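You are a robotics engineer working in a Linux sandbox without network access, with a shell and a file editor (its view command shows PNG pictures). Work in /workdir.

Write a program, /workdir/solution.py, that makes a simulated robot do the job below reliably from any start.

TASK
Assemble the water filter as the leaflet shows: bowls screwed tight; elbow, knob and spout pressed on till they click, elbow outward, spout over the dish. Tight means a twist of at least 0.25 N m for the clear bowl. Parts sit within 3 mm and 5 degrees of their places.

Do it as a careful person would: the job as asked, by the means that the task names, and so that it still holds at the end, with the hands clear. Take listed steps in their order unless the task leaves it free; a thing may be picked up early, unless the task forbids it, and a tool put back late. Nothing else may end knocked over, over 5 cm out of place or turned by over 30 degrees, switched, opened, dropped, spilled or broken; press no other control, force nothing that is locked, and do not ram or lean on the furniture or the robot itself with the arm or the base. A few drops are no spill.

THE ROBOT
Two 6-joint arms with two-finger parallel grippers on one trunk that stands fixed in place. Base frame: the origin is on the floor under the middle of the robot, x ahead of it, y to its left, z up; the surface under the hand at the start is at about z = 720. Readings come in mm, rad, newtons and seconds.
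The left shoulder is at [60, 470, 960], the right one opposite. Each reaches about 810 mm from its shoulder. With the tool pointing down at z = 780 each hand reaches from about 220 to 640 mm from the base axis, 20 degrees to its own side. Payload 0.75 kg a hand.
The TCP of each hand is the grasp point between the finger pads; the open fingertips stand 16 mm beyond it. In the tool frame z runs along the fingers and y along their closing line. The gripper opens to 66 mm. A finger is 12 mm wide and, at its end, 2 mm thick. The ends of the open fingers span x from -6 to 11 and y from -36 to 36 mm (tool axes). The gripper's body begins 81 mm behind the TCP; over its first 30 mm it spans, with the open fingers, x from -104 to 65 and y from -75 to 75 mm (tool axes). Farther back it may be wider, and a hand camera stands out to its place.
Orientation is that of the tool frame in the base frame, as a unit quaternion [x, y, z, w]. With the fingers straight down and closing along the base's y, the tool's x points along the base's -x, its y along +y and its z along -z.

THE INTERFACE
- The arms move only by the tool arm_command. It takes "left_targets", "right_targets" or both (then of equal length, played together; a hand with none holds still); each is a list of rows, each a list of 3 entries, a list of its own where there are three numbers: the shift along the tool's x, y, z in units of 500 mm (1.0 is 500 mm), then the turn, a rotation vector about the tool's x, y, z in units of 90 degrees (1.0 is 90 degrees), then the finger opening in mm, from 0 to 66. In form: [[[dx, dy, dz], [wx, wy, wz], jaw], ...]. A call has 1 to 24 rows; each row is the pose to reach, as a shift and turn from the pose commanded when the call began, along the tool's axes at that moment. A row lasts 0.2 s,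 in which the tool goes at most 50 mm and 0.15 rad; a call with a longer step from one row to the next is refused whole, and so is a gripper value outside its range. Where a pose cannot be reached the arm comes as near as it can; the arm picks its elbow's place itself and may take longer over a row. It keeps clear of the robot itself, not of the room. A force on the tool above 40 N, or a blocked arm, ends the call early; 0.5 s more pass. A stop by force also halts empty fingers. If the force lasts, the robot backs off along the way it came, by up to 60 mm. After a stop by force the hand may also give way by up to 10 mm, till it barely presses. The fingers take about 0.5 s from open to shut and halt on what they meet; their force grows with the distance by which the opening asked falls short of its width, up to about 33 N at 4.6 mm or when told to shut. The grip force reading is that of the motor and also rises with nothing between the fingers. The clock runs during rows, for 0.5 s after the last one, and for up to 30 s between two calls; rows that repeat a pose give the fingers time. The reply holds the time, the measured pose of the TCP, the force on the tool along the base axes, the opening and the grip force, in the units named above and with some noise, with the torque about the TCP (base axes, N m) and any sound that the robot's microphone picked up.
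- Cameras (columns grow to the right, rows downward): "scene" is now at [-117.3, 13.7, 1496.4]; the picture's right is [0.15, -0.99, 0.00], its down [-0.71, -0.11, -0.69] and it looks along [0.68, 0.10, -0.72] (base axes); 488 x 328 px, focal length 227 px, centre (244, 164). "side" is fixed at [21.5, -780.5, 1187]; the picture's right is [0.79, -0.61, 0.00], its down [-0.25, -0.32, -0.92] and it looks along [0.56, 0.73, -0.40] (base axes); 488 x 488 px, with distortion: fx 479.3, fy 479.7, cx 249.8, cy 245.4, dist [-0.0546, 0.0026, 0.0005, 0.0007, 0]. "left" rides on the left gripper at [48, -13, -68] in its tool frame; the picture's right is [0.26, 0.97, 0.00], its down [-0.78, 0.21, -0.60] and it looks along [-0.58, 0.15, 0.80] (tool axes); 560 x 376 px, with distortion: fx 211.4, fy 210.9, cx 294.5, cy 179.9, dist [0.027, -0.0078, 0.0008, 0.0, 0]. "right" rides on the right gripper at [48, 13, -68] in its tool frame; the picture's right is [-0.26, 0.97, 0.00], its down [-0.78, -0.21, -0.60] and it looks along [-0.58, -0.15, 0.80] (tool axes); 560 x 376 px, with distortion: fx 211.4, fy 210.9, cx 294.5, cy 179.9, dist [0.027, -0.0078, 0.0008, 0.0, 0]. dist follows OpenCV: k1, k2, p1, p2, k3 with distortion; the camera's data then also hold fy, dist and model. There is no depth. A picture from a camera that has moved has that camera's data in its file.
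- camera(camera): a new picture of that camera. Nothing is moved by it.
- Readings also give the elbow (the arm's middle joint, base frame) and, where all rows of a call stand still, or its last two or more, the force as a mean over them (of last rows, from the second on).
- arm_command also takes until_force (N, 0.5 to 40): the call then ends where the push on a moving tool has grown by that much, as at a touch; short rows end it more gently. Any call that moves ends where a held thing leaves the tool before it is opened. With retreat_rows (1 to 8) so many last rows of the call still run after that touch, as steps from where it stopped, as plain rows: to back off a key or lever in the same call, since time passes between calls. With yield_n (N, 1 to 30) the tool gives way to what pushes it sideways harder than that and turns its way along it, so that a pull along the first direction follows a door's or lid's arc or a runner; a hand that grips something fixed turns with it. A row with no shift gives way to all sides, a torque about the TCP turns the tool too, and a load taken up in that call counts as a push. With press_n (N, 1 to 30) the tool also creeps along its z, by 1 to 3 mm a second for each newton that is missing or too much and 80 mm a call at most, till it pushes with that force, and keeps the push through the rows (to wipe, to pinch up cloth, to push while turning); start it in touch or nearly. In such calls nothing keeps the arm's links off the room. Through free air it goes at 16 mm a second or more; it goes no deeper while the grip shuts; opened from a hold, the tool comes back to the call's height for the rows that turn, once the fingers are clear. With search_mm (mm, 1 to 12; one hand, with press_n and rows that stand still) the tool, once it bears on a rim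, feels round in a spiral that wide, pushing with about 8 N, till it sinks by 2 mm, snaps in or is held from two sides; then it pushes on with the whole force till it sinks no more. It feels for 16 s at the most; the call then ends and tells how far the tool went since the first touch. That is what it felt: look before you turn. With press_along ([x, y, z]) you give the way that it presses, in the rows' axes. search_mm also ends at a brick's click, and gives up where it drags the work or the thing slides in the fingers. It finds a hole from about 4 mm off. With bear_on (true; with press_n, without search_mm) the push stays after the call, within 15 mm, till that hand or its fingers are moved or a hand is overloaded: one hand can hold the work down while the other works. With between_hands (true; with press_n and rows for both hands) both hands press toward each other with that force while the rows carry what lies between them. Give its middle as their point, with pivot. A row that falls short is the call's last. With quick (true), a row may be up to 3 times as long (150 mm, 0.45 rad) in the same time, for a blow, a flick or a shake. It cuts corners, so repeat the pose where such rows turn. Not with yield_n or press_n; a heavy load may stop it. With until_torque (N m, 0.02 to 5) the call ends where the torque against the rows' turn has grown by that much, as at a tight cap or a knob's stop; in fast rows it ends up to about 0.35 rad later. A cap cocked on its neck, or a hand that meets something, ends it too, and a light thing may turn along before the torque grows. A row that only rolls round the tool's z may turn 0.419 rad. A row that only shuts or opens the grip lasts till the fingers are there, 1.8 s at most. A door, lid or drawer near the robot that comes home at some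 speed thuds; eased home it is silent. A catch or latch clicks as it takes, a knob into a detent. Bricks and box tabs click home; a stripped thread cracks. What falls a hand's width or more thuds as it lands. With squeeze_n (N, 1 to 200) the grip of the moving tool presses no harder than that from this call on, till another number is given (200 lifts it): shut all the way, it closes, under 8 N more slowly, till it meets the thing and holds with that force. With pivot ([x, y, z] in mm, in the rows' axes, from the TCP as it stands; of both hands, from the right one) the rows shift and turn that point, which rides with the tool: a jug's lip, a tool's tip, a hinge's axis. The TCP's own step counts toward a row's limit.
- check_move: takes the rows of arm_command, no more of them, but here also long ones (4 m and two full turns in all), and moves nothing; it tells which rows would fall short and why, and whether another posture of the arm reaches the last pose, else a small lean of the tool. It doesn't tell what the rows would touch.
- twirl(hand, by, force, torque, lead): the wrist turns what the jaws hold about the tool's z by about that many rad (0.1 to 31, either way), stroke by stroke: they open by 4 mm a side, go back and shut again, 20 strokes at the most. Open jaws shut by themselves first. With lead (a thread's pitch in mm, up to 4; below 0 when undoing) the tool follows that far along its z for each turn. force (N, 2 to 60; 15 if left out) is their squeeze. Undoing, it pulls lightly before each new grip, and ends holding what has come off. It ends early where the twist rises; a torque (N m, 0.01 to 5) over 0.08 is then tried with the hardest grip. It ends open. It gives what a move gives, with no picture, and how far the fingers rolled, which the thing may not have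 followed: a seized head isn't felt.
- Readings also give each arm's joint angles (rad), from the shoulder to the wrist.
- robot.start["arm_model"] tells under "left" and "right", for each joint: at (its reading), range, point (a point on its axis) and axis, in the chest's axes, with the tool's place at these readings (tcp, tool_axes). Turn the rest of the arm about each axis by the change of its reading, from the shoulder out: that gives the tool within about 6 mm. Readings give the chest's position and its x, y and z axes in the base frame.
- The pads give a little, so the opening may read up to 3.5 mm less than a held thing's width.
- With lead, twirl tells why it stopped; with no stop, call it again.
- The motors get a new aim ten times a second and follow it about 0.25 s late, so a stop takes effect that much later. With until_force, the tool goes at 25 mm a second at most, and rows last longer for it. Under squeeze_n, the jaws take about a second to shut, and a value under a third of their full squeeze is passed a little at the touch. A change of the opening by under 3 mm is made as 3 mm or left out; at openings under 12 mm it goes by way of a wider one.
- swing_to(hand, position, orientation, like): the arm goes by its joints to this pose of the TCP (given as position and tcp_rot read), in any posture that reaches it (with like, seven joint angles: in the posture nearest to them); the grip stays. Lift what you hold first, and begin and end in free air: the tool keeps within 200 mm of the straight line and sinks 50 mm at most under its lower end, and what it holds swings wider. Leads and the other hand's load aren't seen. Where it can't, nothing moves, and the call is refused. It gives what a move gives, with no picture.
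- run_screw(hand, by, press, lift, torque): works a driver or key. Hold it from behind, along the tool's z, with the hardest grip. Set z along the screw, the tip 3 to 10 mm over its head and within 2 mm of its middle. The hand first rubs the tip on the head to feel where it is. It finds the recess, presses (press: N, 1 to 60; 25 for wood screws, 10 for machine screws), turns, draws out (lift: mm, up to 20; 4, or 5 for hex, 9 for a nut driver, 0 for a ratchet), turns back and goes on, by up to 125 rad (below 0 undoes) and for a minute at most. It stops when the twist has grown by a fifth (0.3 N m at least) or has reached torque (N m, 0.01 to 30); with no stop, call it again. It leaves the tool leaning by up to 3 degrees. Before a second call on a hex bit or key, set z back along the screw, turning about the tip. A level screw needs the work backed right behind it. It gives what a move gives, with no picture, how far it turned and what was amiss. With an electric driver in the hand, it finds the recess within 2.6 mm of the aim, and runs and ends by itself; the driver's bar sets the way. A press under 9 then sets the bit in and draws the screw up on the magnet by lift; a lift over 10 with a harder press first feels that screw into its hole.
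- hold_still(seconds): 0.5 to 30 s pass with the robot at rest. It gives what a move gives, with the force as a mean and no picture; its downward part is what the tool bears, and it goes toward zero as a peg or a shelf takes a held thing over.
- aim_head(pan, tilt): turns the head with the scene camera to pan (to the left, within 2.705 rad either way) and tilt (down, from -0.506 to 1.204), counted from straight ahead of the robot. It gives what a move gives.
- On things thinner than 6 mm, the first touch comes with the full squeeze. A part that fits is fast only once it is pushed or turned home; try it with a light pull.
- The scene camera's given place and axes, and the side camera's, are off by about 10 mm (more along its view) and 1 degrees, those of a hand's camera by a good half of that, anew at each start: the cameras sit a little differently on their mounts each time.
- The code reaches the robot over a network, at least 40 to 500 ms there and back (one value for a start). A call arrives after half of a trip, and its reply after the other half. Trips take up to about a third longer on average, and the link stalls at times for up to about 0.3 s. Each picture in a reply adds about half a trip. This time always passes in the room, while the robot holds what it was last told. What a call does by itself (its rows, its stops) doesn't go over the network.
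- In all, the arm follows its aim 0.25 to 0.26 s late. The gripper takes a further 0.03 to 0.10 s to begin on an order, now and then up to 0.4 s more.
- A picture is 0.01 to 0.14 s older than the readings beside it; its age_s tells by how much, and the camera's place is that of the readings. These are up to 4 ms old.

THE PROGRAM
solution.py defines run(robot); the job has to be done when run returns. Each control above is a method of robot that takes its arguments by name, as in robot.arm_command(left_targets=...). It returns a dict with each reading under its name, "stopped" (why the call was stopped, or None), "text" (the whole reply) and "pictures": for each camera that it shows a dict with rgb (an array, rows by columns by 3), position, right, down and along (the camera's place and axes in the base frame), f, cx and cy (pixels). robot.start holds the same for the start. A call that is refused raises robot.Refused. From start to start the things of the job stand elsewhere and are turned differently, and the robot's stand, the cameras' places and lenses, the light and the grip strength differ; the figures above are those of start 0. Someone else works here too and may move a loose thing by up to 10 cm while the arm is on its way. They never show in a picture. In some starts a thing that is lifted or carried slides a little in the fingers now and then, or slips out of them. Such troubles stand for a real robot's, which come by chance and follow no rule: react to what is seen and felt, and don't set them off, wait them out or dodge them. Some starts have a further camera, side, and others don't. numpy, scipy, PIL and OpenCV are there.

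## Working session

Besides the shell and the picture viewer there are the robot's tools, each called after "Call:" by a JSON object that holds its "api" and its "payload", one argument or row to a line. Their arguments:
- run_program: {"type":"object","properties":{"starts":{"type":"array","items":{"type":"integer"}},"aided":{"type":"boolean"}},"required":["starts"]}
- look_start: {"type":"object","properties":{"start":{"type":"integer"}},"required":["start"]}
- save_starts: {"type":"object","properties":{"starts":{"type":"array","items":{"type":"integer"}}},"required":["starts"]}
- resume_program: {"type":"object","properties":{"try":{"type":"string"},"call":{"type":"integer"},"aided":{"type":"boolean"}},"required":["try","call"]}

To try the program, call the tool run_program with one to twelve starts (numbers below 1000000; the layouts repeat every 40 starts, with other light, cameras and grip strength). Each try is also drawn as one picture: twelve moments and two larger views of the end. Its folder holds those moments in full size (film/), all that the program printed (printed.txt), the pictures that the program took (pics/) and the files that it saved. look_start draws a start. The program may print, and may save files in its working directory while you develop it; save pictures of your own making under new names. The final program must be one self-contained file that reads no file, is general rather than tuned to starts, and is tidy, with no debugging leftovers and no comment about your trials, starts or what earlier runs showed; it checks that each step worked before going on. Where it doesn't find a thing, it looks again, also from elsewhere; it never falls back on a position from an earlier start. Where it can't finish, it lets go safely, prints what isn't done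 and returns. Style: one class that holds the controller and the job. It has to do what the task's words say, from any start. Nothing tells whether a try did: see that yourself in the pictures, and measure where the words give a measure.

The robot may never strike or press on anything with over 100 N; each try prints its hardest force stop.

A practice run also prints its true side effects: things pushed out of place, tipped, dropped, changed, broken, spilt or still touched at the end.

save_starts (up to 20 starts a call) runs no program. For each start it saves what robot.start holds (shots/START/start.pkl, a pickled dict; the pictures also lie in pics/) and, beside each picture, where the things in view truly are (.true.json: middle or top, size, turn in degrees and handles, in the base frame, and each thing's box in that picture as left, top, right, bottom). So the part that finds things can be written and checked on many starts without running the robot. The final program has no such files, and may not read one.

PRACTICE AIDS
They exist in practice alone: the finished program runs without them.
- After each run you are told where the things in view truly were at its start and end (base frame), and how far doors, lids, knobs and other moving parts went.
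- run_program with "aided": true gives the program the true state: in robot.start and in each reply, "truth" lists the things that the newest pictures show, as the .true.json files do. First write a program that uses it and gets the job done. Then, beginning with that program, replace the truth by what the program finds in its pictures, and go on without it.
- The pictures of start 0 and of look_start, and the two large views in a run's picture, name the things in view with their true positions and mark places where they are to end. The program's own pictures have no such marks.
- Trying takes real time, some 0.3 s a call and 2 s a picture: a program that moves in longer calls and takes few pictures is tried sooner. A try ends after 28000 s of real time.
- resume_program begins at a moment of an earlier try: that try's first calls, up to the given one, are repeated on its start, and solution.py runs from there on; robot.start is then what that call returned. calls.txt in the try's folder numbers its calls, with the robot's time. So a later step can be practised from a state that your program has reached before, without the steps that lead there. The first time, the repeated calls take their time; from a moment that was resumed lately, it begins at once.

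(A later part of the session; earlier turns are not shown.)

```bash
cd /workdir && cat dev/src/c_models.py dev/src/e_find.py
```

```text
# ---------------------------------------------------------------- the things

NECKS = (133.7, 46.5, -40.7)
DECK, NECK_TOP, TRAY, PEG_TOP = 27.5, 42.7, 9.7, 41.4
INLET, TAP, OUTLET, SEAT = (0.2, 198.8), (-27.9, -113.9), (24.25, -114), (0, -185)
CANDLES, PRESS_FITS = ('sediment', 'carbon', 'ceramic'), ('elbow', 'knob', 'spout')
STEPS = [(name, shift([0, y, height])) for names, height in ((3 * ['ring'], DECK), (CANDLES, DECK), (3 * ['bowl'], DECK + 4))
         for name, y in zip(names, NECKS)]
STEPS += [('elbow', shift([*INLET, DECK]) @ spin(2, np.pi / 2)), ('knob', shift([*TAP, DECK])), ('dish', shift([*SEAT, TRAY])),
          ('grid', shift([*SEAT, TRAY + 19])), ('spout', shift([*OUTLET, DECK]) @ spin(2, np.arctan2(*np.subtract(SEAT, OUTLET)[::-1])))]
MOVABLE = {name for name, _ in STEPS} - {'ring'}  # What can be set down on the table and taken anew.
PITCH, TIGHT = 3.0, 0.46  # The bowls' thread, and the twist to be read at the wrist, its friction included.
HOOK = np.radians(12)  # How far a ring is tilted to hook it over its neck.
UPRIGHT = np.eye(4)
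END_FOR_END = shift(94.5 * Z) @ spin(0, np.pi)  # A candle's ends are alike.
AROUND = np.radians(np.arange(0, 360, 15))
STAND_OFF, LIFT = 55.0, 40.0
REGRASP = 2.5  # The cost of setting a thing down on its way.
PAD, TIP = np.array([2.5, 0, 9]), np.array([2.7, 0, 16])
LOOKOUTS = ((400, 120, 965, -0.5, 0), (490, 130, 1020, -0.4, 0.2), (540, 310, 1020, 0, 0.25), (550, 470, 965, -0.1, 0.1),
            (420, 500, 965, -0.1, 0), (400, 330, 965, 0.1, 0), (230, 170, 965, -0.4, 0), (250, 330, 965, -0.1, -0.1), (250, 470, 965, 0.1, 0))


def bulk(rounds=(), boxes=()):
    """The room that a thing takes: cylinders (foot, axis, length, radius, bore) and boxes (corners)."""
    rounds = [(np.array(foot, float), unit(axis), *sizes) for foot, axis, *sizes in rounds]
    balls, turn = [], np.linspace(0, 2 * np.pi, 10, endpoint=False)
    for foot, axis, length, radius, _ in rounds:
        if length > 2 * radius or radius < 6:
            heights = np.linspace(min(radius, length / 2), max(length - radius, length / 2), int(length / max(radius, 8)) + 1)
            balls += [np.r_[foot + height * axis, radius] for height in heights]
        if radius >= 6:
            rim = carry(frame(foot, axis, axis[[1, 2, 0]]), radius * np.c_[np.cos(turn), np.sin(turn), 0 * turn])
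            balls += list(np.c_[np.r_[rim, rim + length * axis], np.zeros(20)])
    balls += [np.r_[corner, 0] for low, high in boxes for corner in zip(*mesh(*zip(low, high)))]
    return NS(rounds=rounds, boxes=np.reshape(boxes, (-1, 2, 3)), balls=np.array(balls))


def distance(room, points):
    """How far points, given in a thing's frame, are outside of it."""
    beyond = []
    for foot, axis, length, radius, bore in room.rounds:
        height = (points - foot) @ axis
        out = norm(points - foot - height[..., None] * axis)
        beyond.append(np.stack([np.maximum(out - radius, bore - out) if bore else out - radius, np.maximum(-height, height - length)], -1))
    beyond += [np.maximum(low - points, points - high) for low, high in room.boxes]
    return np.min([norm(np.maximum(b, 0)) + np.minimum(b.max(-1), 0) for b in beyond], 0)


def hand_balls(side, width):
    """Balls that cover the hand at this opening, as x, y, z and radius in the tool's frame."""
    balls = [(x, y * (width / 2 + out), 16 - depth, 0.03 * depth)
             for depth in (0, 6, 13, 22, 33, 46, 62) for y in (1, -1) for x in (8 + 0.25 * depth, -3 - 0.36 * depth)
             for out in (0.1 * depth, 2.3 + min(0.435 * depth, 25))]
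    balls += [(20, y * (width / 2 + out), -52, 10) for y in (1, -1) for out in (13, 19)]
    balls += [(x, y, -84, 23) for x in (-14, 8) for y in (-58, -29, 0, 29, 58)]
    balls += [(44, -10 * side, -75, 25), (-96, 0, -111, 28), (-58, 0, -116, 26), (0, 0, -125, 34), (0, 0, -165, 34), (0, 0, -205, 42)]
    return np.array(balls)


def opening_for(width):
    return min(width + 11.5, 66.0)


def grips(point, width, tilts, headings=(0,), pad=8.0, penalty=0.0):
    """Ways to hold a thing, with a point of it between the pads, pad mm beyond the TCP."""
    heading, tilt = np.radians(mesh(headings, tilts))
    return [(T, width, penalty) for T in pointing(np.array(point, float), heading, tilt) @ shift([-2.5, 0, -pad])]


def circle(radius, height, count=8):
    turn = np.linspace(0, 2 * np.pi, count, endpoint=False)
    return np.c_[radius * np.cos(turn), radius * np.sin(turn), np.full(count, height)]


def block(xs, ys, zs):
    return np.c_[tuple(mesh(xs, ys, zs))]


def kind(form, room, probes, holds, rests, rise, mouth, symmetric=True, drop=0.0, clarity=0.4):
    """A kind of part. Its origin is where it meets its seat, and z points up from there.

    At the height rise it is clear of the seat, at mouth it begins to enter, and at drop it is let go.
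    clarity is the share of its edges that has to show where it is said to be.
    """
    poses, widths, penalties = map(np.array, zip(*holds))
    return NS(form=form, room=room, probes=probes, holds=poses, widths=widths, penalties=penalties, rests=rests, rise=rise,
              mouth=mouth, symmetric=symmetric, drop=drop, clarity=clarity, middle=room.balls[:, :3].mean(0))


def lying(height, droop=0.0, roll=0.0):
    return shift(height * Z) @ spin(1, np.radians(90 + droop)) @ spin(2, np.radians(roll))


def ring_kind():
    form = shape(tubes=[(circle(27, 2, 48)[np.arange(-1, 48)], 2.0, 'red')])
    probes = ('red', 2, circle(27, 2, 24)), ('red', -1, circle(18, 2)), ('red', -1, circle(36, 2))
    holds = grips((0, 27, 2), 4, range(-60, 61, 10), (0, 180), pad=12)
    rests = [UPRIGHT, shift(12 * Z), shift(DECK * Z), shift((DECK + 12) * Z) @ spin(1, 0.4)]
    return kind(form, bulk([((0, 0, 0), Z, 4, 29, 25)]), probes, holds, rests, 31, 15, drop=19, clarity=0.55)


def candle_kind(colour):
    form = shape([((0, 0, 0), Z, 4.5, 20.4, 0, 0.7, 'grey', 'f'), ((0, 0, 4.5), Z, 85.5, 19.8, 0, 0, colour, 's'),
                  ((0, 0, 90), Z, 4.5, 20.4, 6.4, 0.7, 'grey grey black', 'tTf')])
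    holds = grips((0, 0, 78), 40, range(-90, 91, 10)) + grips((0, 0, 58), 40, range(-90, 91, 15), penalty=0.3)
    probes = ((colour, 0.7, np.r_[circle(12, 12, 4), circle(12, 36, 4), circle(12, 60, 4)]), ('grey', 0.4, circle(14, 93, 6)),
              ('table', 0.2, circle(32, 0)), (colour, -0.4, circle(34, 12)), ('grey', -0.3, circle(32, 93, 6)))
    return kind(form, bulk([((0, 0, 0), Z, 95, 20.5, 0)]), probes, holds, [UPRIGHT, lying(20.5)], 38, 22)


def bowl_kind():
    form = shape([((0, 0, 0), Z, 16, 29, 24.6, 0.7, 'blue', 'sftFT'), ((0, 0, 16), Z, 83, 26, 25.99, 5, 'glass', 'st')])
    holds = grips((0, 0, 80), 52, range(-100, 101, 10)) + grips((0, 0, 55), 52, range(-105, 106, 15), penalty=0.3)
    holds += grips((0, 0, 32), 52, range(45, 136, 15), pad=10, penalty=1) + grips((0, 0, 8), 58, range(60, 136, 15), penalty=1)
    holds += grips((0, 0, 82), 52, range(-100, 101, 20), pad=12, penalty=1.5)
    probes = (('blue', 1, circle(27, 8, 12)), ('glass', 0.4, np.r_[circle(14, 54, 4), circle(14, 84, 4)]),
              ('blue', -0.5, np.r_[circle(40, 8), circle(14, 54, 4)]))
    room = bulk([((0, 0, 0), Z, 16, 29, 0), ((0, 0, 16), Z, 83, 26, 0)])
    return kind(form, room, probes, holds, [UPRIGHT, lying(29.5, 2)], 104, 11, drop=8, clarity=0.27)


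def elbow_kind():
    form = shape([((0, 0, 0), Z, 31, 9.6, 5, 0.7, 'blue', 'sf'), ((0, 0, 24), Z, 10, 9.6, 0, 3, 'blue', 't'),
                  ((0, 0, 24.8), X, 21.2, 6.1, 0, 0, 'blue', 's'), ((21.2, 0, 24.8), X, 5.1, 7.3, 0, 0.7, 'blue', 'sft')], step=1.5)
    holds = grips((0, 0, 23), 19, range(-70, 71, 10), (0, 180))
    for pad in (11, 13):
        holds += grips((8.3, 0, 24.8), 36, range(-120, 121, 15), (83, 90, 97, -83, -90, -97), pad, pad / 3 - 2.5)
        for turn in np.radians((85, 95, -85, -95)):
            end_to_end = grips((0, 0, 0), 34, range(-45, 46, 15), (0, 180), pad, pad / 3 - 2)
            holds += [(shift(17 * Z) @ spin(0, turn) @ T, *rest) for T, *rest in end_to_end]
    probes = (('blue', 0.6, block((-5, 5), 0, (4, 16, 29))), ('blue', 0.4, block((15, 22), 0, 25)),
              ('blue', -0.9, np.r_[block((-19, 22), 0, 4), block((-19, 36), 0, 25), block((0, 20), 0, 43), [(0, 0, -10)]]))
    return kind(form, bulk([((0, 0, 0), Z, 34, 9.6, 0), ((0, 0, 24.8), X, 26.3, 7.3, 0)]), probes, holds,
                [UPRIGHT, lying(9.6, 2, 85), lying(9.6, 2, -85)], 28, 14, symmetric=False)


def knob_kind():
    form = shape([((0, 0, 0), Z, 21, 14, 0, 1.5, 'green', 'sft')], step=2)
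    probes = ('green', 1, circle(8, 18)), ('green', -0.7, circle(24, 18))
    return kind(form, bulk([((0, 0, 0), Z, 21, 14, 0)]), probes, grips((0, 0, 13), 28, range(-70, 71, 10)), [UPRIGHT], 28, 14)


def dish_kind():
    form = shape([((0, 0, 0), Z, 23.6, 28, 24.3, 0.7, 'slate slate black', 'sftT')])
    probes = ('slate', 1, np.r_[circle(22, 24, 12), circle(22, 6), circle(8, 6, 4)]), ('slate', -0.8, circle(37, 24, 12))
    return kind(form, bulk([((0, 0, 0), Z, 24, 28, 0)]), probes, grips((0, 0, 16), 56, range(-60, 61, 10), pad=10), [UPRIGHT], 22, 6)


def grid_kind():
    form = shape([((0, 0, 5), Z, 9, 28, 0, 0.3, 'table chrome', 't')])
    probes = ('grey', 1, np.r_[circle(23, 13, 12), circle(10, 13, 6)]), ('grey', -0.8, circle(35, 13, 12))
    return kind(form, bulk([((0, 0, 0), Z, 14, 28, 0)]), probes, grips((0, 0, 10), 56, range(-60, 61, 10), pad=12), [UPRIGHT], 22, 5)


def either_way(*angles):
    return [sign * value for sign in (1, -1) for value in angles]


def spout_kind(on_peg=False):
    """The thin stem swings in the fingers, so the spout is set on its peg by its socket, and then turned by its top."""
    x, z = np.array([(0, 37), (0, 130), (9, 142.5), (20, 149.5), (55, 150.5), (71, 144), (75, 131), (75.5, 111)]).T
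    tube = np.c_[x, 0 * x, z]
    form = shape([((0, 0, 0), Z, 29, 9.5, 0, 0.7, 'chrome', 'sf'), ((0, 0, 28), Z, 9, 9.5, 0, 8, 'chrome', 't')],
                 tubes=[(tube, 3.85, 'chrome')])
    room = bulk([((0, 0, 0), Z, 31, 10, 0)] + [(a, b - a, norm(b - a), 4.3, 0) for a, b in zip(tube, tube[1:])])
    if on_peg:
        holds = grips((0, 0, 128), 8, range(-50, 51, 10), (0, 180), 9)
        holds += grips((0, 0, 114), 8, either_way(35, 50, 65), either_way(30, 60, 90, 120, 150), 11, 3)
        holds += grips((0, 0, 46), 8, either_way(35, 50, 65), either_way(30, 60, 90, 120, 150), 11, 8)
    else:
        holds = grips((0, 0, 18), 20, either_way(48, 54, 60, 70, 85, 100, 115), either_way(60, 75, 90, 105, 120), 10.5)
        for piece, pad, penalty in ((shift(48 * Z), 11.5, 1), (shift(80 * Z), 12.5, 1.5), (shift(115 * Z), 13, 2),
                                    (shift([37, 0, 150]) @ spin(1, np.pi / 2), 13.5, 2.5), (shift([75, 0, 122]), 13.5, 3)):
            holds += [(piece @ T, *rest) for T, *rest in grips((0, 0, 0), 8, either_way(55, 72, 90, 108, 125), either_way(78, 90, 102), pad, penalty)]
    core = np.r_[block(0, 0, (8, 22, 45, 60, 75, 90, 105, 120)), tube[2:], [(37, 0, 152)]]
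    beside = np.r_[block((-12, 12), 0, (45, 75, 105)), block(37, 0, (140, 164)), block((63, 88), 0, 120)]
    probes = ('chrome', 1, core), ('chrome', -0.8, beside)
    rests = [lying(height, droop, roll) for height, droop in ((11, 2.5), (11, -2), (17, 5), (10.5, -9)) for roll in (90, -90)]
    return kind(form, room, probes, holds, rests, 28, 14, symmetric=False, clarity=0.36)


def base_kind():
    necks = [((0, y, DECK), Z, NECK_TOP - DECK, 24.5, 21.05) for y in NECKS]
    spigots = [((0, y, DECK), Z, 22.1, 5.9, 0) for y in NECKS]
    pegs = [((*place, DECK), Z, PEG_TOP - DECK, radius, 0) for place, radius in ((INLET, 4.8), (TAP, 3.9), (OUTLET, 6.4))]
    seat = ((*SEAT, TRAY), Z, 6.3, 32, 28.8)
    body, tray = ((-49.9, -141.5, 0), (49.9, 223.5, DECK)), ((-37.8, -223.5, 0), (37.8, -138.5, TRAY))
    form = shape([(*r, 0, 'white white shade', 'T') for r in necks + [seat]] + [(*r, 0, 'shade white', 't') for r in spigots]
                 + [(*r, 0.7, colour, 'st') for r, colour in zip(pegs, ('blue', 'brass', 'shade'))],
                 [(*body, 4.75, 'white'), (*tray, 1, 'white')])
    return NS(form=form, room=bulk(necks + spigots + pegs + [seat], [body, tray]), middle=np.zeros(3))


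def fixture(form, room, probes, rest=UPRIGHT):
    return NS(form=form, room=room, probes=probes, rests=[rest], symmetric=False, middle=room.balls[:, :3].mean(0))


def rack_kind():
    plate = (-30.5, -124, 0), (30.5, 124, 4)
    probes = (('wood', 0.7, block((-24, 24), np.linspace(-117, 117, 9), 4)), ('wood', 0.7, block((-24, 0, 24), (-117, 117), 4)),
              ('wood', -0.8, np.r_[block((-39, 39), (-100, 0, 100), 4), block((-15, 15), (-133, 133), 4)]))
    return fixture(shape(boxes=[(*plate, 0.5, 'wood')]), bulk(boxes=[plate] + [((x - 4, -120, 0), (x + 4, 120, 12)) for x in (-13.5, 13.5)]), probes)


def stand_kind():
    plate, post = ((-29, -90, 0), (29, 90, 7)), ((-14, -78, 0), Z, 114)
    probes = (('wood', 0.6, block((-22, 22), np.linspace(-82, 82, 6), 4)), ('wood', 0.4, block(-14, -78, (36, 60, 84, 102))),
              ('wood', -0.8, np.r_[block((-38, 38), (-60, 0, 60), 4), block((-15, 15), (-99, 99), 4)]))
    room = bulk([(*post, 10, 0), ((8, -5, 0), Z, 21, 6.5, 0), ((8, 54, 0), Z, 21, 4.5, 0)], [plate])
    return fixture(shape([(*post, 9, 0, 1, 'wood', 'st')], [(*plate, 0.5, 'wood')]), room, probes)


def leaflet_kind():
    lines = [(-205 * Y, 205 * Y, -Z, 80, 'grey')] + [(210 * out + 5 * Z, 210 * out + 120 * Z, out, 30, 'grey') for out in (Y, -Y)]
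    probes = (('grey', 1, block(0, np.linspace(-200, 200, 11), (13, 40, 101))), ('table', 0.5, block(-9, np.linspace(-200, 200, 11), -4)),
              ('table', 0.5, block(0, (-221, 221), (13, 40))))
    return fixture(shape(lines=lines), bulk(boxes=[((-4, -214, 0), (100, 214, 301))]), probes, spin(1, np.radians(27)))


KINDS = dict(leaflet=leaflet_kind(), stand=stand_kind(), rack=rack_kind(),
             ring=ring_kind(), sediment=candle_kind('grey'), carbon=candle_kind('black'), ceramic=candle_kind('orange'),
             bowl=bowl_kind(), elbow=elbow_kind(), knob=knob_kind(), dish=dish_kind(), grid=grid_kind(), spout=spout_kind())
ON_PEG = dict(KINDS, spout=spout_kind(on_peg=True))
BASE = base_kind()
BASE.probes = (('white', 1.0, block((-36, 36), np.linspace(-130, 210, 12), DECK)), ('white', 0.2, block((-20, 20), (-170, -205), TRAY)),
               ('table', 0.4, block((-90, 68), np.linspace(-130, 210, 8), DECK)), ('table', 0.3, block((-30, 0, 30), (-250, 244), DECK)))
ON_STAND = shift([8, -5, 7]) @ spin(2, np.arctan2(-73, -22))
UNSEEN = bulk(boxes=[((-500, -900, 0), (500, 900, 170)), ((150, -300, 0), (500, 300, 275))])
BODY = bulk(boxes=[((-400, -700, 750), (158, 700, 835))])
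# The robot keeps these balls round its hand off its body.
BODY_GUARD = np.array([(x, side * y, z, radius) for side in (1, -1)
                       for x, y, z, radius in ((0, 25, -9, 53), (-48, 36, -40, 41), (-2, 29, -87, 76), (-107, 31, -101, 35))])

    # ------------------------------------------------------------ finding things

    def named(self, name):
        return [thing for thing in self.things if thing.name == name]

    @staticmethod
    def nearest_views(views, room, pose, count=4):
        """The views that show most of a thing, from closest by."""
        points = carry(pose, room.balls[:, :3])
        worth = [visibility(view, points) ** 2 / norm(view.pose[:3, 3] - points.mean(0)) for view in views]
        return [views[i] for i in np.argsort(worth)[::-1][:count] if worth[i] > 0] or views[:1]

    def may_rest(self, thing, pose, slack):
        """Whether this place is not taken by anything else."""
        kind = thing.kind
        if min(norm((carry(pose, kind.middle) - arm.root)[:2]) for arm in self.arms) > 800 and thing.name != 'leaflet':
            return False
        for other in self.things:
            if other is not thing and other.pose is not None:
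                apart = 100 if {thing.name, other.name} == {'rack', 'stand'} else 25 * (other.name == thing.name)
                if norm(carry(other.pose, other.kind.middle) - carry(pose, kind.middle)) < apart:
                    return False
        cores = [foot + axis * length / 2 for foot, axis, length, _, bore in kind.room.rounds if not bore]
        points = carry(pose, np.vstack([kind.room.balls[:, :3], kind.probes[0][2]] + cores))
        points[:, 2] = np.maximum(points[:, 2], TABLE)
        return self.gaps(points, 0, self.obstacles([thing])).min() > -slack

    def candidates(self, thing, views, table, count):
        """Fits of a thing at its likeliest places, the best first. What has been carried may also have come down on the base."""
        kind, found, results = thing.kind, [], []
        levels = [(0, self.table)]
        if thing.tried and thing.name in MOVABLE:
            levels += [(high[2], outline_of(self.base, low, high)) for low, high in BASE.room.boxes]
        for rest, (level, outline) in product(kind.rests, levels):
            step = 360 if kind.symmetric and rest[2, 2] > 0.99 else 4 if np.ptp(kind.room.balls[:, :3]) > 130 else 15
            spots = match(table, kind, shift(level * Z) @ rest, np.radians(np.arange(0, 360, step)), 4 + count, outline)
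            found += best_of([(score, pose) for score, pose in best_of(spots, 32) if self.may_rest(thing, pose, 10)], 2 + 4 * count)
        found = best_of(found, 6 + 6 * count)
        if thing.name == 'spout':
            found += [(0.6, stand.pose @ ON_STAND) for stand in self.named('stand') if stand.pose is not None]
        for score, pose in found:
            near = self.nearest_views(views, kind.room, pose)
            leeway = dict(spout=6, elbow=5, ring=4).get(thing.name, 1.5)
            result = self.refit(near, thing, pose, (10, leeway), (leeway, 10), (7, 5, 3, 2))
            result = self.refit(near, thing, result.pose, (10, leeway), (leeway, 10), (4, 3, 2))
            result.worth = result.count / (result.count / max(result.share, 0.01) + 15) + 0.5 * score
            results.append(result)
        return sorted(results, key=lambda result: -result.worth)

    def locate(self, things, views, table):
        """Seeks these things on a chart of the views. Those not found are left without a pose."""
        for thing in things:
            thing.pose = None
        for name in KINDS:
            wanted = [thing for thing in things if thing.name == name]
            for result in self.candidates(wanted[0], views, table, len(wanted)) if wanted else ():
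                if wanted and result.share > 0.42 and result.worth > 0.68 and self.may_rest(wanted[0], result.pose, 5):
                    self.note('found', name, result.worth, result.share, untwist(result.pose))
                    wanted.pop(0).pose = result.pose

    def viewpoints(self, arm, targets, count, away=(170, 260)):
        """Free and widely differing postures from which the hand's camera sees these targets."""
        targets = targets[self.random.integers(len(targets), size=900)]
        heading, tilt, roll, away = self.random.uniform((-1.0, -0.1, -1.2, away[0]), (1.0, 0.7, 1.2, away[1]), (900, 4)).T
        heading += np.arctan2(*(targets - arm.root).T[1::-1])
        q = self.solve(arm, pointing(targets, heading, tilt, roll) @ shift(away[:, None] * -Z))
        q = q[((q > LOW + 0.1) & (q < HIGH - 0.1)).all(1) & (np.abs(q[:, 5]) < 1.9) & (self.body_gap(arm, q) > 20)]
        q = q[(self.clearance(arm, q, self.swept_balls(arm), self.obstacles() + self.unseen) > 20) & (self.tool(arm, q)[:, 2, 3] > TABLE + 140)]
        tour = [q[np.argmin(norm(q - np.median(q, 0)))]] if len(q) else []
        while 0 < len(tour) < count:
            tour.append(q[np.argmax(norm((q[:, None] - tour) * [3, 2, 2, 1, 1.5, 0.7]).min(1))])
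        return tour

    def views_of(self, place, count, scatter=0.0, away=(170, 260)):
        """Views of a place by the hand on its side."""
        arm = min(self.arms, key=lambda arm: norm(arm.root - place))
        arm.jaw = 66.0
        return [self.look_from(arm, q) for q in self.viewpoints(arm, place + circle(scatter, 0), count, away)]

    def survey(self, things, views=None):
        """Seeks these things on the whole table, in new views as long as any is missing."""
        for _ in range(3):
            views = views or [view for arm in self.arms for view in self.overview(arm, 1.0)]
            table = chart(views)
            self.table = table_top(table) if self.table is None else self.table
            self.locate(things, views, table)
            things, views = [thing for thing in things if thing.pose is None], None
            if not things:
                return

    def seek(self, thing):
        """Finds a thing again that is no longer where it was, close by or else anywhere."""
        if thing.pose is not None:
            place = np.r_[carry(thing.pose, thing.kind.middle)[:2], TABLE + 20]
            views = self.views_of(place, 4, 50, (200, 280))
            self.locate([thing], views, chart(views, place[:2] - 240, place[:2] + 240))
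        if thing.pose is None:
            self.survey([thing])
```

```bash
cd /workdir && cat dev/src/b_vis.py
```

```text
# ---------------------------------------------------------------- seeing

# Log brightness, red over green, blue over green, and the spreads of brightness and hue.
COLOURS = dict(white=(0.6, 0, 0, 0.4, 0.15), shade=(-0.1, 0, 0, 0.4, 0.15), grey=(0.25, 0, 0.02, 0.6, 0.14),
               black=(-1.3, -0.05, 0, 0.5, 0.18), slate=(-0.8, -0.04, 0.04, 0.45, 0.15), chrome=(0.1, 0, 0, 1.5, 0.14),
               blue=(-0.3, -0.55, 0.5, 0.7, 0.28), red=(-0.25, 0.98, -0.1, 0.6, 0.33), orange=(-0.4, 0.5, -0.5, 0.6, 0.25),
               green=(-0.45, -0.8, -0.5, 0.6, 0.28), brass=(-0.2, 0.25, -0.9, 0.6, 0.35), wood=(-0.25, 0.35, -0.42, 0.6, 0.2),
               table=(-0.15, -0.235, -0.2, 0.5, 0.12), glass=(-0.45, -0.26, -0.11, 0.3, 0.08), finger=(-1.5, 0, 0, 0.6, 0.3))
NAMES = list(COLOURS)
TONES = np.array(list(COLOURS.values()), np.float32)
BLUR = 0.3  # Pixels by which an outline looks drawn in.


def tone(rgb):
    log = np.log(rgb + 0.08)
    return np.stack([np.log(rgb.mean(-1) + 0.02), log[..., 0] - log[..., 1], log[..., 2] - log[..., 1]], -1)


def likeness(tones, known):
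    """How like a known colour the tones are, from 0 to 1."""
    d = tones - known[..., :3]
    d = (d[..., 0] / known[..., 3]) ** 2 + (d[..., 1] ** 2 + d[..., 2] ** 2) / known[..., 4] ** 2
    return 1 / (1 + 0.5 * d + 0.25 * d * d)


def shape(rounds=(), boxes=(), tubes=(), lines=(), step=3.0):
    """The edges and solids of a thing, as short pieces of rounded creases between two faces.

    rounds: foot, axis, length, radius, bore, bevel, colours of side, end and bore, and letters
    for what shows (side, foot, top; in capitals, the bore's rim). boxes: corners, bevel, colour.
    tubes: points, radius, colour. lines: ends, outward direction, number of pieces, colour.
    """
    rows, solids = [], []

    def add(points, tangent, face_a, face_b, radius, colour_a, colour_b):
        rest = np.tile([radius, NAMES.index(colour_a), NAMES.index(colour_b)], (len(points), 1))
        rows.append(np.hstack([points] + [np.broadcast_to(v, points.shape) for v in (tangent, face_a, face_b)] + [rest]))

    def along(length):
        count = max(1, round(length / step))
        return (np.arange(count)[:, None] + 0.5) / count

    for foot, axis, length, radius, bore, bevel, colours, shows in rounds:
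        side, end, inner = (colours.split() * 3)[:3]
        foot, axis = np.array(foot, float), unit(axis)
        turn = 2 * np.pi * along(max(2 * np.pi * radius, 12 * step))
        across = unit(cross(axis, X if abs(axis[0]) < 0.9 else Y))
        out = np.cos(turn) * across + np.sin(turn) * cross(axis, across)
        solids.append(np.r_[foot, axis, length, radius, bore])
        if 's' in shows:
            add(foot + axis * length * along(length), axis, 0, 0, radius, side, side)
        for letter, centre, up in (('f', foot, -axis), ('t', foot + axis * length, axis)):
            if letter in shows:
                add(centre - up * bevel + out * (radius - bevel), cross(axis, out), up, out, bevel, end, side)
            if letter.upper() in shows:
                add(centre + out * bore, cross(axis, out), up, -out, 0, end, inner)
    for low, high, bevel, colour in boxes:
        low, size = np.add(low, bevel), np.subtract(high, low) - 2 * bevel
        for i, s, t in zip(*mesh(range(3), (0, 1), (0, 1))):
            e, f, g = np.roll(np.eye(3), -i, 0)
            if i == 2 or (t, s)[i]:
                add(low + size * (s * f + t * g + e * along(size[i] / 2)), e, f * (2 * s - 1), g * (2 * t - 1), bevel, colour, colour)
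    for points, radius, colour in tubes:
            add(a + (b - a) * along(norm(b - a)), unit(b - a), 0, 0, radius, colour, colour)
            solids.append(np.r_[a, unit(b - a), norm(b - a), radius, 0])
    for a, b, out, count, colour in lines:
        add(a + (b - a) * along(count * step), unit(b - a), out, out, 0, colour, colour)
    A = np.concatenate(rows)
    return NS(points=A[:, :3], tangent=A[:, 3:6], face_a=A[:, 6:9], face_b=A[:, 9:12], radius=A[:, 12:13],
              colour_a=A[:, 13].astype(int), colour_b=A[:, 14].astype(int), solids=np.reshape(solids, (-1, 9)),
              boxes=[(np.add(low, 0.4 * bevel), np.subtract(high, 0.4 * bevel)) for low, high, bevel, _ in boxes])


def hidden(form, eye, points, grow=-0.3):
    """Which points the solids of a shape hide from the eye."""
    ray, far = unit(points - eye), norm(points - eye)[:, None] - 0.7
    foot, axis, (length, radius, bore) = form.solids[:, :3], form.solids[:, 3:6], form.solids[:, 6:].T
    start = eye - foot
    start_z, ray_z = dot(start, axis), ray @ axis.T + 1e-9
    slope = np.maximum(1 - ray_z ** 2, 1e-9)
    middle, miss = (ray_z * start_z - ray @ start.T) / slope, dot(start, start) - start_z ** 2
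    wall, hole = (np.sqrt(np.maximum(middle ** 2 - (miss - r * r) / slope, 0))
                  for r in (radius + grow, np.maximum(bore - grow, 0) * (bore > 0)))
    ends = np.array([-grow - start_z, length + grow - start_z])[:, None] / ray_z
    enter = np.maximum(np.maximum(ends.min(0), middle - wall), 0)
    leave = np.minimum(np.minimum(ends.max(0), middle + wall), far)
    hollow = np.maximum(np.minimum(leave, middle + hole) - np.maximum(enter, middle - hole), 0)
    covered = (leave - enter - hollow > 0.05).any(1)
    for low, high in form.boxes:
        ends = np.array([low - grow - eye, high + grow - eye])[:, None] / (ray + 1e-9)
        covered |= np.minimum(ends.max(0).min(1), far[:, 0]) > np.maximum(ends.min(0).max(1), 0)
    return covered


def contour(form, eye, keep=None):
    """The outlines and the borders between colours that a shape shows to the eye."""
    view = eye - form.points
    view -= form.tangent * dot(view, form.tangent)[:, None]
    sine, view = np.minimum(form.radius / (norm(view)[:, None] + 1e-9), 1), unit(view)
    aside, count = cross(form.tangent, view) * np.sqrt(1 - sine ** 2), len(view)
    normal = np.concatenate([sine * view + aside, sine * view - aside, unit(form.face_a + form.face_b)])
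    source, facing_a, facing_b = np.arange(3 * count) % count, dot(view, form.face_a), dot(view, form.face_b)
    points = form.points[source] + normal * form.radius[source]
    out = np.concatenate([normal[:2 * count], form.face_b - form.face_a])
    colour = np.concatenate([np.where(facing_a > 0, form.colour_a, form.colour_b)] * 2 + [form.colour_a])
    if keep is None:
        shown = (dot(normal, form.face_a[source]) >= 0) & (dot(normal, form.face_b[source]) >= 0)
        shown[2 * count:] = (facing_a > 0.1) & (facing_b > 0.1) & (form.colour_a != form.colour_b)
        keep = np.flatnonzero(shown)
        keep = keep[~hidden(form, eye, points[keep])]
    return NS(points=points[keep], tangent=form.tangent[source[keep]], out=out[keep], colour=colour[keep], keep=keep)


def table_colour(rgb):
    """The mean colour of the green table in a picture, which serves as white balance."""
    pixels = rgb[::3, ::3].reshape(-1, 3).astype(np.float32) + 1
    red, blue = np.log(pixels[:, [0, 2]] / pixels[:, 1:2]).T
    green = (red + blue < -0.33) & (red < -0.1) & (red > -0.7) & (blue < -0.05) & (pixels[:, 1] > 45)
    return np.median(pixels[green], 0) if green.mean() > 0.02 else None


def camera_pose(picture):
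    return frame(np.array(picture['position'], float), picture['along'], picture['right'])


def make_view(picture, table):
    """A picture in balanced colours, with its lens and its camera's pose as the robot gives it."""
    rgb = cv2.GaussianBlur(picture['rgb'].astype(np.float32), (0, 0), 0.6) * np.float32([0.77, 1, 0.8] / table)
    return NS(rgb=rgb, focal=np.array([picture['f'], picture.get('fy', picture['f'])]),
              centre=np.array([picture['cx'], picture['cy']]) - 0.5, dist=picture.get('dist', np.zeros(5)),
              pose=camera_pose(picture), free=np.ones(rgb.shape[:2], np.uint8))


def project(view, points):
    """The pixels of points in the camera's frame."""
    depth = np.maximum(points[..., 2], 1.0)
    x, y = points[..., 0] / depth, points[..., 1] / depth
    r, (k1, k2, p1, p2, k3) = np.minimum(x * x + y * y, 4), view.dist
    gain = 1 + r * (k1 + r * (k2 + r * k3))
    return np.stack([x * gain + 2 * p1 * x * y + p2 * (r + 2 * x * x),
                     y * gain + 2 * p2 * x * y + p1 * (r + 2 * y * y)], -1) * view.focal + view.centre


def sample(image, pixels):
    pixels = pixels.astype(np.float32)
    values = cv2.remap(image, pixels.reshape(-1, *pixels.shape[-2:]), None, cv2.INTER_LINEAR)
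    return values.reshape(pixels.shape[:-1] + image.shape[2:])


def find_edges(view, form, T, reach, others=()):
    """Seeks a shape's edges within reach pixels. T and the poses of others are in the camera's frame."""
    lines = contour(form, inv(T)[:3, 3])
    points, turn = carry(T, lines.points), T[:3, :3].T
    pixels = project(view, points)
    tangent, out = (project(view, points + 0.1 * v @ turn) - pixels for v in (lines.tangent, lines.out))
    normal = unit(tangent[:, ::-1] * [1, -1])
    normal *= np.sign(dot(normal, out))[:, None]
    seen = (points[:, 2] > 15) & (pixels > 3).all(1) & (pixels < np.array(view.free.shape[::-1]) - 4).all(1)
    if seen.any():
        seen &= sample(view.free, pixels) > 0
    for other, pose in others:
        seen[seen] = ~hidden(other, inv(pose)[:3, 3], carry(inv(pose), points[seen]), 1.0)
    edges = NS(points=lines.points[seen], normal=normal[seen], at=pixels[seen], keep=lines.keep[seen],
               colour=lines.colour[seen], size=10 * norm(tangent[seen]), weight=np.zeros(seen.sum()))
    if not seen.any():
        return edges
    steps = np.arange(-reach - 2, reach + 3.0)
    probes = edges.at[:, None] + steps[:, None] * edges.normal[:, None]
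    rgb, free = sample(view.rgb, probes), sample(view.free, probes) > 0
    like, slope = likeness(tone(rgb), TONES[edges.colour][:, None]), norm(rgb[:, 2:] - rgb[:, :-2])
    before, here, after = slope[:, :-2], slope[:, 1:-1], slope[:, 2:]
    leaves_colour = np.maximum(like[:, :-4], like[:, 1:-3]) - np.minimum(like[:, 4:], like[:, 3:-1])
    mirrors = edges.colour[:, None] == NAMES.index('chrome')
    score = np.clip(3 * leaves_colour, 0.3 * mirrors, 1) * np.minimum(here / 0.25, 1)
    score *= (here >= before) & (here > after) & free[:, :-4] & free[:, 4:]
    best = np.arange(len(score)), np.argmax(score * np.exp(-0.5 * (steps[2:-2] / (0.7 * reach + 0.5)) ** 2), 1)
    fine = 0.5 * (before - after)[best] / np.minimum((before - 2 * here + after)[best], -1e-6)
    edges.weight = score[best] * (score[best] > 0.1)
    edges.at = edges.at + (steps[2:-2][best[1]] + (fine + BLUR) * (edges.weight > 0))[:, None] * edges.normal
    return edges


def misses(view, edges, T):
    """How many pixels each edge is missed by, and how a twist of the shape changes that."""
    points = carry(T, edges.points)
    pixels = project(view, points + 0.01 * np.r_[np.zeros((1, 3)), T[:3, :3].T][:, None])
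    slope = 100 * dot(edges.normal, pixels[1:] - pixels[0]).T
    return dot(edges.normal, edges.at - pixels[0]), np.c_[slope, cross(edges.points, slope)]


def fit(views, form, guess, known, reaches=(12, 8, 5, 3, 2), others=(), start=None):
    """Moves a shape till its edges lie on those in the views. known is the information on the guess."""
    T, eyes = guess if start is None else start, [inv(view.pose) for view in views]
    for reach in reaches:
        found = [find_edges(view, form, eye @ T, reach, [(f, eye @ pose) for f, pose in others])
                 for view, eye in zip(views, eyes)]
        trust = np.concatenate([edges.weight * np.minimum(edges.size / 1.5, 1) for edges in found])
        if (trust > 0).sum() < 6:
            return NS(pose=T, share=0.0, count=0, merit=-np.inf, info=0 * known, edges=found, hit=trust < 0)
        for scale in (0.6, 0.3, 0.25):
            miss, J = map(np.concatenate, zip(*(misses(v, e, eye @ T) for v, e, eye in zip(views, found, eyes))))
            weighted = J.T * trust / ((1 + (miss / (scale * reach)) ** 2) * (0.7 + 0.15 * reach)) ** 2
            T = T @ twist(np.linalg.solve(weighted @ J + known, weighted @ miss - known @ untwist(inv(guess) @ T)))
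    hit = (trust > 0) & (np.abs(miss) < 1.2)
    return NS(pose=T, share=hit.mean(), count=int(hit.sum()), merit=3 * hit.sum() - 2 * len(hit), info=weighted @ J,
              edges=found, hit=hit)


def fit_arc(views, form, guess, span, others=()):
    """Fits the standing spout at the turn, within span degrees of the guess, at which its arc shows best."""
    results, known = [], belief((1, 1, 4), (1.5, 1.5, 10))
    for turn in np.arange(-span, span + 1, 2):
        result = fit(views, form, guess @ spin(2, np.radians(turn)), known, (4, 3, 2), others)
        on_arc = np.concatenate([edges.points[:, 0] > 15 for edges in result.edges])
        support = np.concatenate([edges.weight for edges in result.edges]) * result.hit
        result.merit = support[on_arc].sum() / (on_arc.sum() + 10) - 0.12 * (abs(turn) > 14)
        results.append(result)
    return max(results, key=lambda result: result.merit)


def finger_lines(width, depth):
    """For each finger its outer edge and its pad's far edge, at these depths behind the tip."""
    depth = np.asarray(depth, float)[:, None]
    outer = [8.2, width / 2 + 2.08, 16] + depth * [0.203, 0.435, -1]
    pad = [-1.5, width / 2 - 0.07, 16] + depth * [-0.363, 0.101, -1]
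    return [(side, outer * [1, side, 1], pad * [1, side, 1]) for side in (1, -1)]


def finger_shape(width):
    lines = []
    for side, outer, pad in finger_lines(width, (0, 2, 45, 55)):
        lines += [(outer[1], outer[2], X, 30, 'finger'), (pad[1], pad[3], -side * Y, 30, 'finger'),
                  (pad[0] + 6.7 * X, pad[0] + 1.7 * X, Z, 10, 'finger')]
    return shape(lines=lines)


def mask_fingers(view, mount, width):
    for side, outer, pad in finger_lines(width, np.linspace(0, 56, 5)):
        knuckle = [(x, side * (width / 2 + y), z) for x, z in ((22, -40), (30, -49), (26, -58), (20, -72), (-30, -85)) for y in (8, 25)]
        for points in (np.r_[outer, pad, outer[:1] - 2 * X], np.r_[knuckle, pad[-1:]]):
            hull = cv2.convexHull(project(view, carry(inv(mount), points)).round().astype(np.int32))
            cv2.fillConvexPoly(view.free, hull, 0)
            cv2.polylines(view.free, [hull], True, 0, 3)


# ---------------------------------------------------------------- the table as a chart

CELL, MARGIN = 4.0, 70


def chart(views, low=(100, -760), high=(940, 720)):
    """Cells on the table, and for each how far the views agree on a colour at some height over it."""
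    cells = np.stack(np.meshgrid(*map(np.arange, low, high, (CELL, CELL)), indexing='ij'), -1).astype(np.float32)

    @lru_cache(3)
    def layer(height):
        seen = []
        for view in views:
            local = carry(inv(view.pose), np.dstack([cells, np.full(cells.shape[:2], TABLE + height)])).astype(np.float32)
            pixels, far = project(view, local), norm(local)
            weight = sample(view.free, pixels) * (local[..., 2] > 0.45 * far) * (400 / np.maximum(far, 250)) ** 3
            seen.append((weight > 0.03, weight[weight > 0.03], tone(sample(view.rgb, pixels)[weight > 0.03])))
        return seen

    @lru_cache(None)
    def agreement(colour, height):
        total, count = np.zeros((2,) + cells.shape[:2], np.float32)
        for where, weight, tones in layer(height):
            total[where] += weight * likeness(tones, TONES[NAMES.index(colour)])
            count[where] += weight
        return np.pad(total / (count + 0.02), MARGIN)

    return NS(cells=cells, agreement=agreement)


def table_top(table):
    """The outline of the green table top on a chart."""
    green = table.agreement('table', 0)[MARGIN:-MARGIN, MARGIN:-MARGIN] > 0.45
    green = cv2.morphologyEx(green.astype(np.uint8), cv2.MORPH_OPEN, np.ones((9, 9), np.uint8))
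    return cv2.boxPoints(cv2.minAreaRect(table.cells[green > 0]))


def outline_of(pose, low, high):
    """The outline of a box as seen from above."""
    return carry(pose, block(*zip(low[:2], high[:2]), 0))[[0, 1, 3, 2], :2]


def inside(outline, places):
    """How far places lie within a rectangle."""
    inward = unit(np.roll(outline, -1, 0) - outline)
    return dot(places[..., None, :2] - outline, inward).min(-1)


def match(table, kind, rest, yaws, count, outline=None):
    """The poses, with their scores, at which a thing's probes (colour, weight, points) best find their colours.

    Each eighth of a turn gives its own best places, so that a thing's look-alike turns are all tried.
    """
    rows, columns = table.cells.shape[:2]
    rest, scores = shift(-carry(rest, kind.middle) * [1, 1, 0]) @ rest, np.zeros((len(yaws), rows, columns), np.float32)
    spots = [(2 * round(z / 2) if z < 12 else 6 * round(z / 6), x, y, colour, weight / len(points))
             for colour, weight, points in kind.probes for x, y, z in carry(rest, points)]
    for height, x, y, colour, weight in sorted(spots):
        seen = weight * table.agreement(colour, max(height, 0))
        for score, (i, j) in zip(scores, (carry(spin(2, yaws), [x, y, 0])[:, :2] / CELL + MARGIN).round().astype(int)):
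            score += seen[i:i + rows, j:j + columns]
    if outline is not None:
        scores *= inside(outline, table.cells) > 5
    found = []
    for sector in np.array_split(np.arange(len(yaws)), min(8, len(yaws))):
        score, yaw = scores[sector].max(0), yaws[sector][scores[sector].argmax(0)]
        peaks = np.argwhere((score == cv2.dilate(score, np.ones((11, 11), np.uint8))) & (score > 0.15))
        for i, j in peaks[np.argsort(-score[tuple(peaks.T)])[:count]]:
            found.append((score[i, j], shift([*table.cells[i, j], TABLE]) @ spin(2, yaw[i, j]) @ rest))
    return found


def best_of(found, count):
    return sorted(found, key=lambda entry: -entry[0])[:count]


def visibility(view, points):
    """The share of the points that lie in the free part of a view."""
    local = carry(inv(view.pose), points)
    return np.mean(sample(view.free, project(view, local)) * (local[:, 2] > 0.45 * norm(local)))
```

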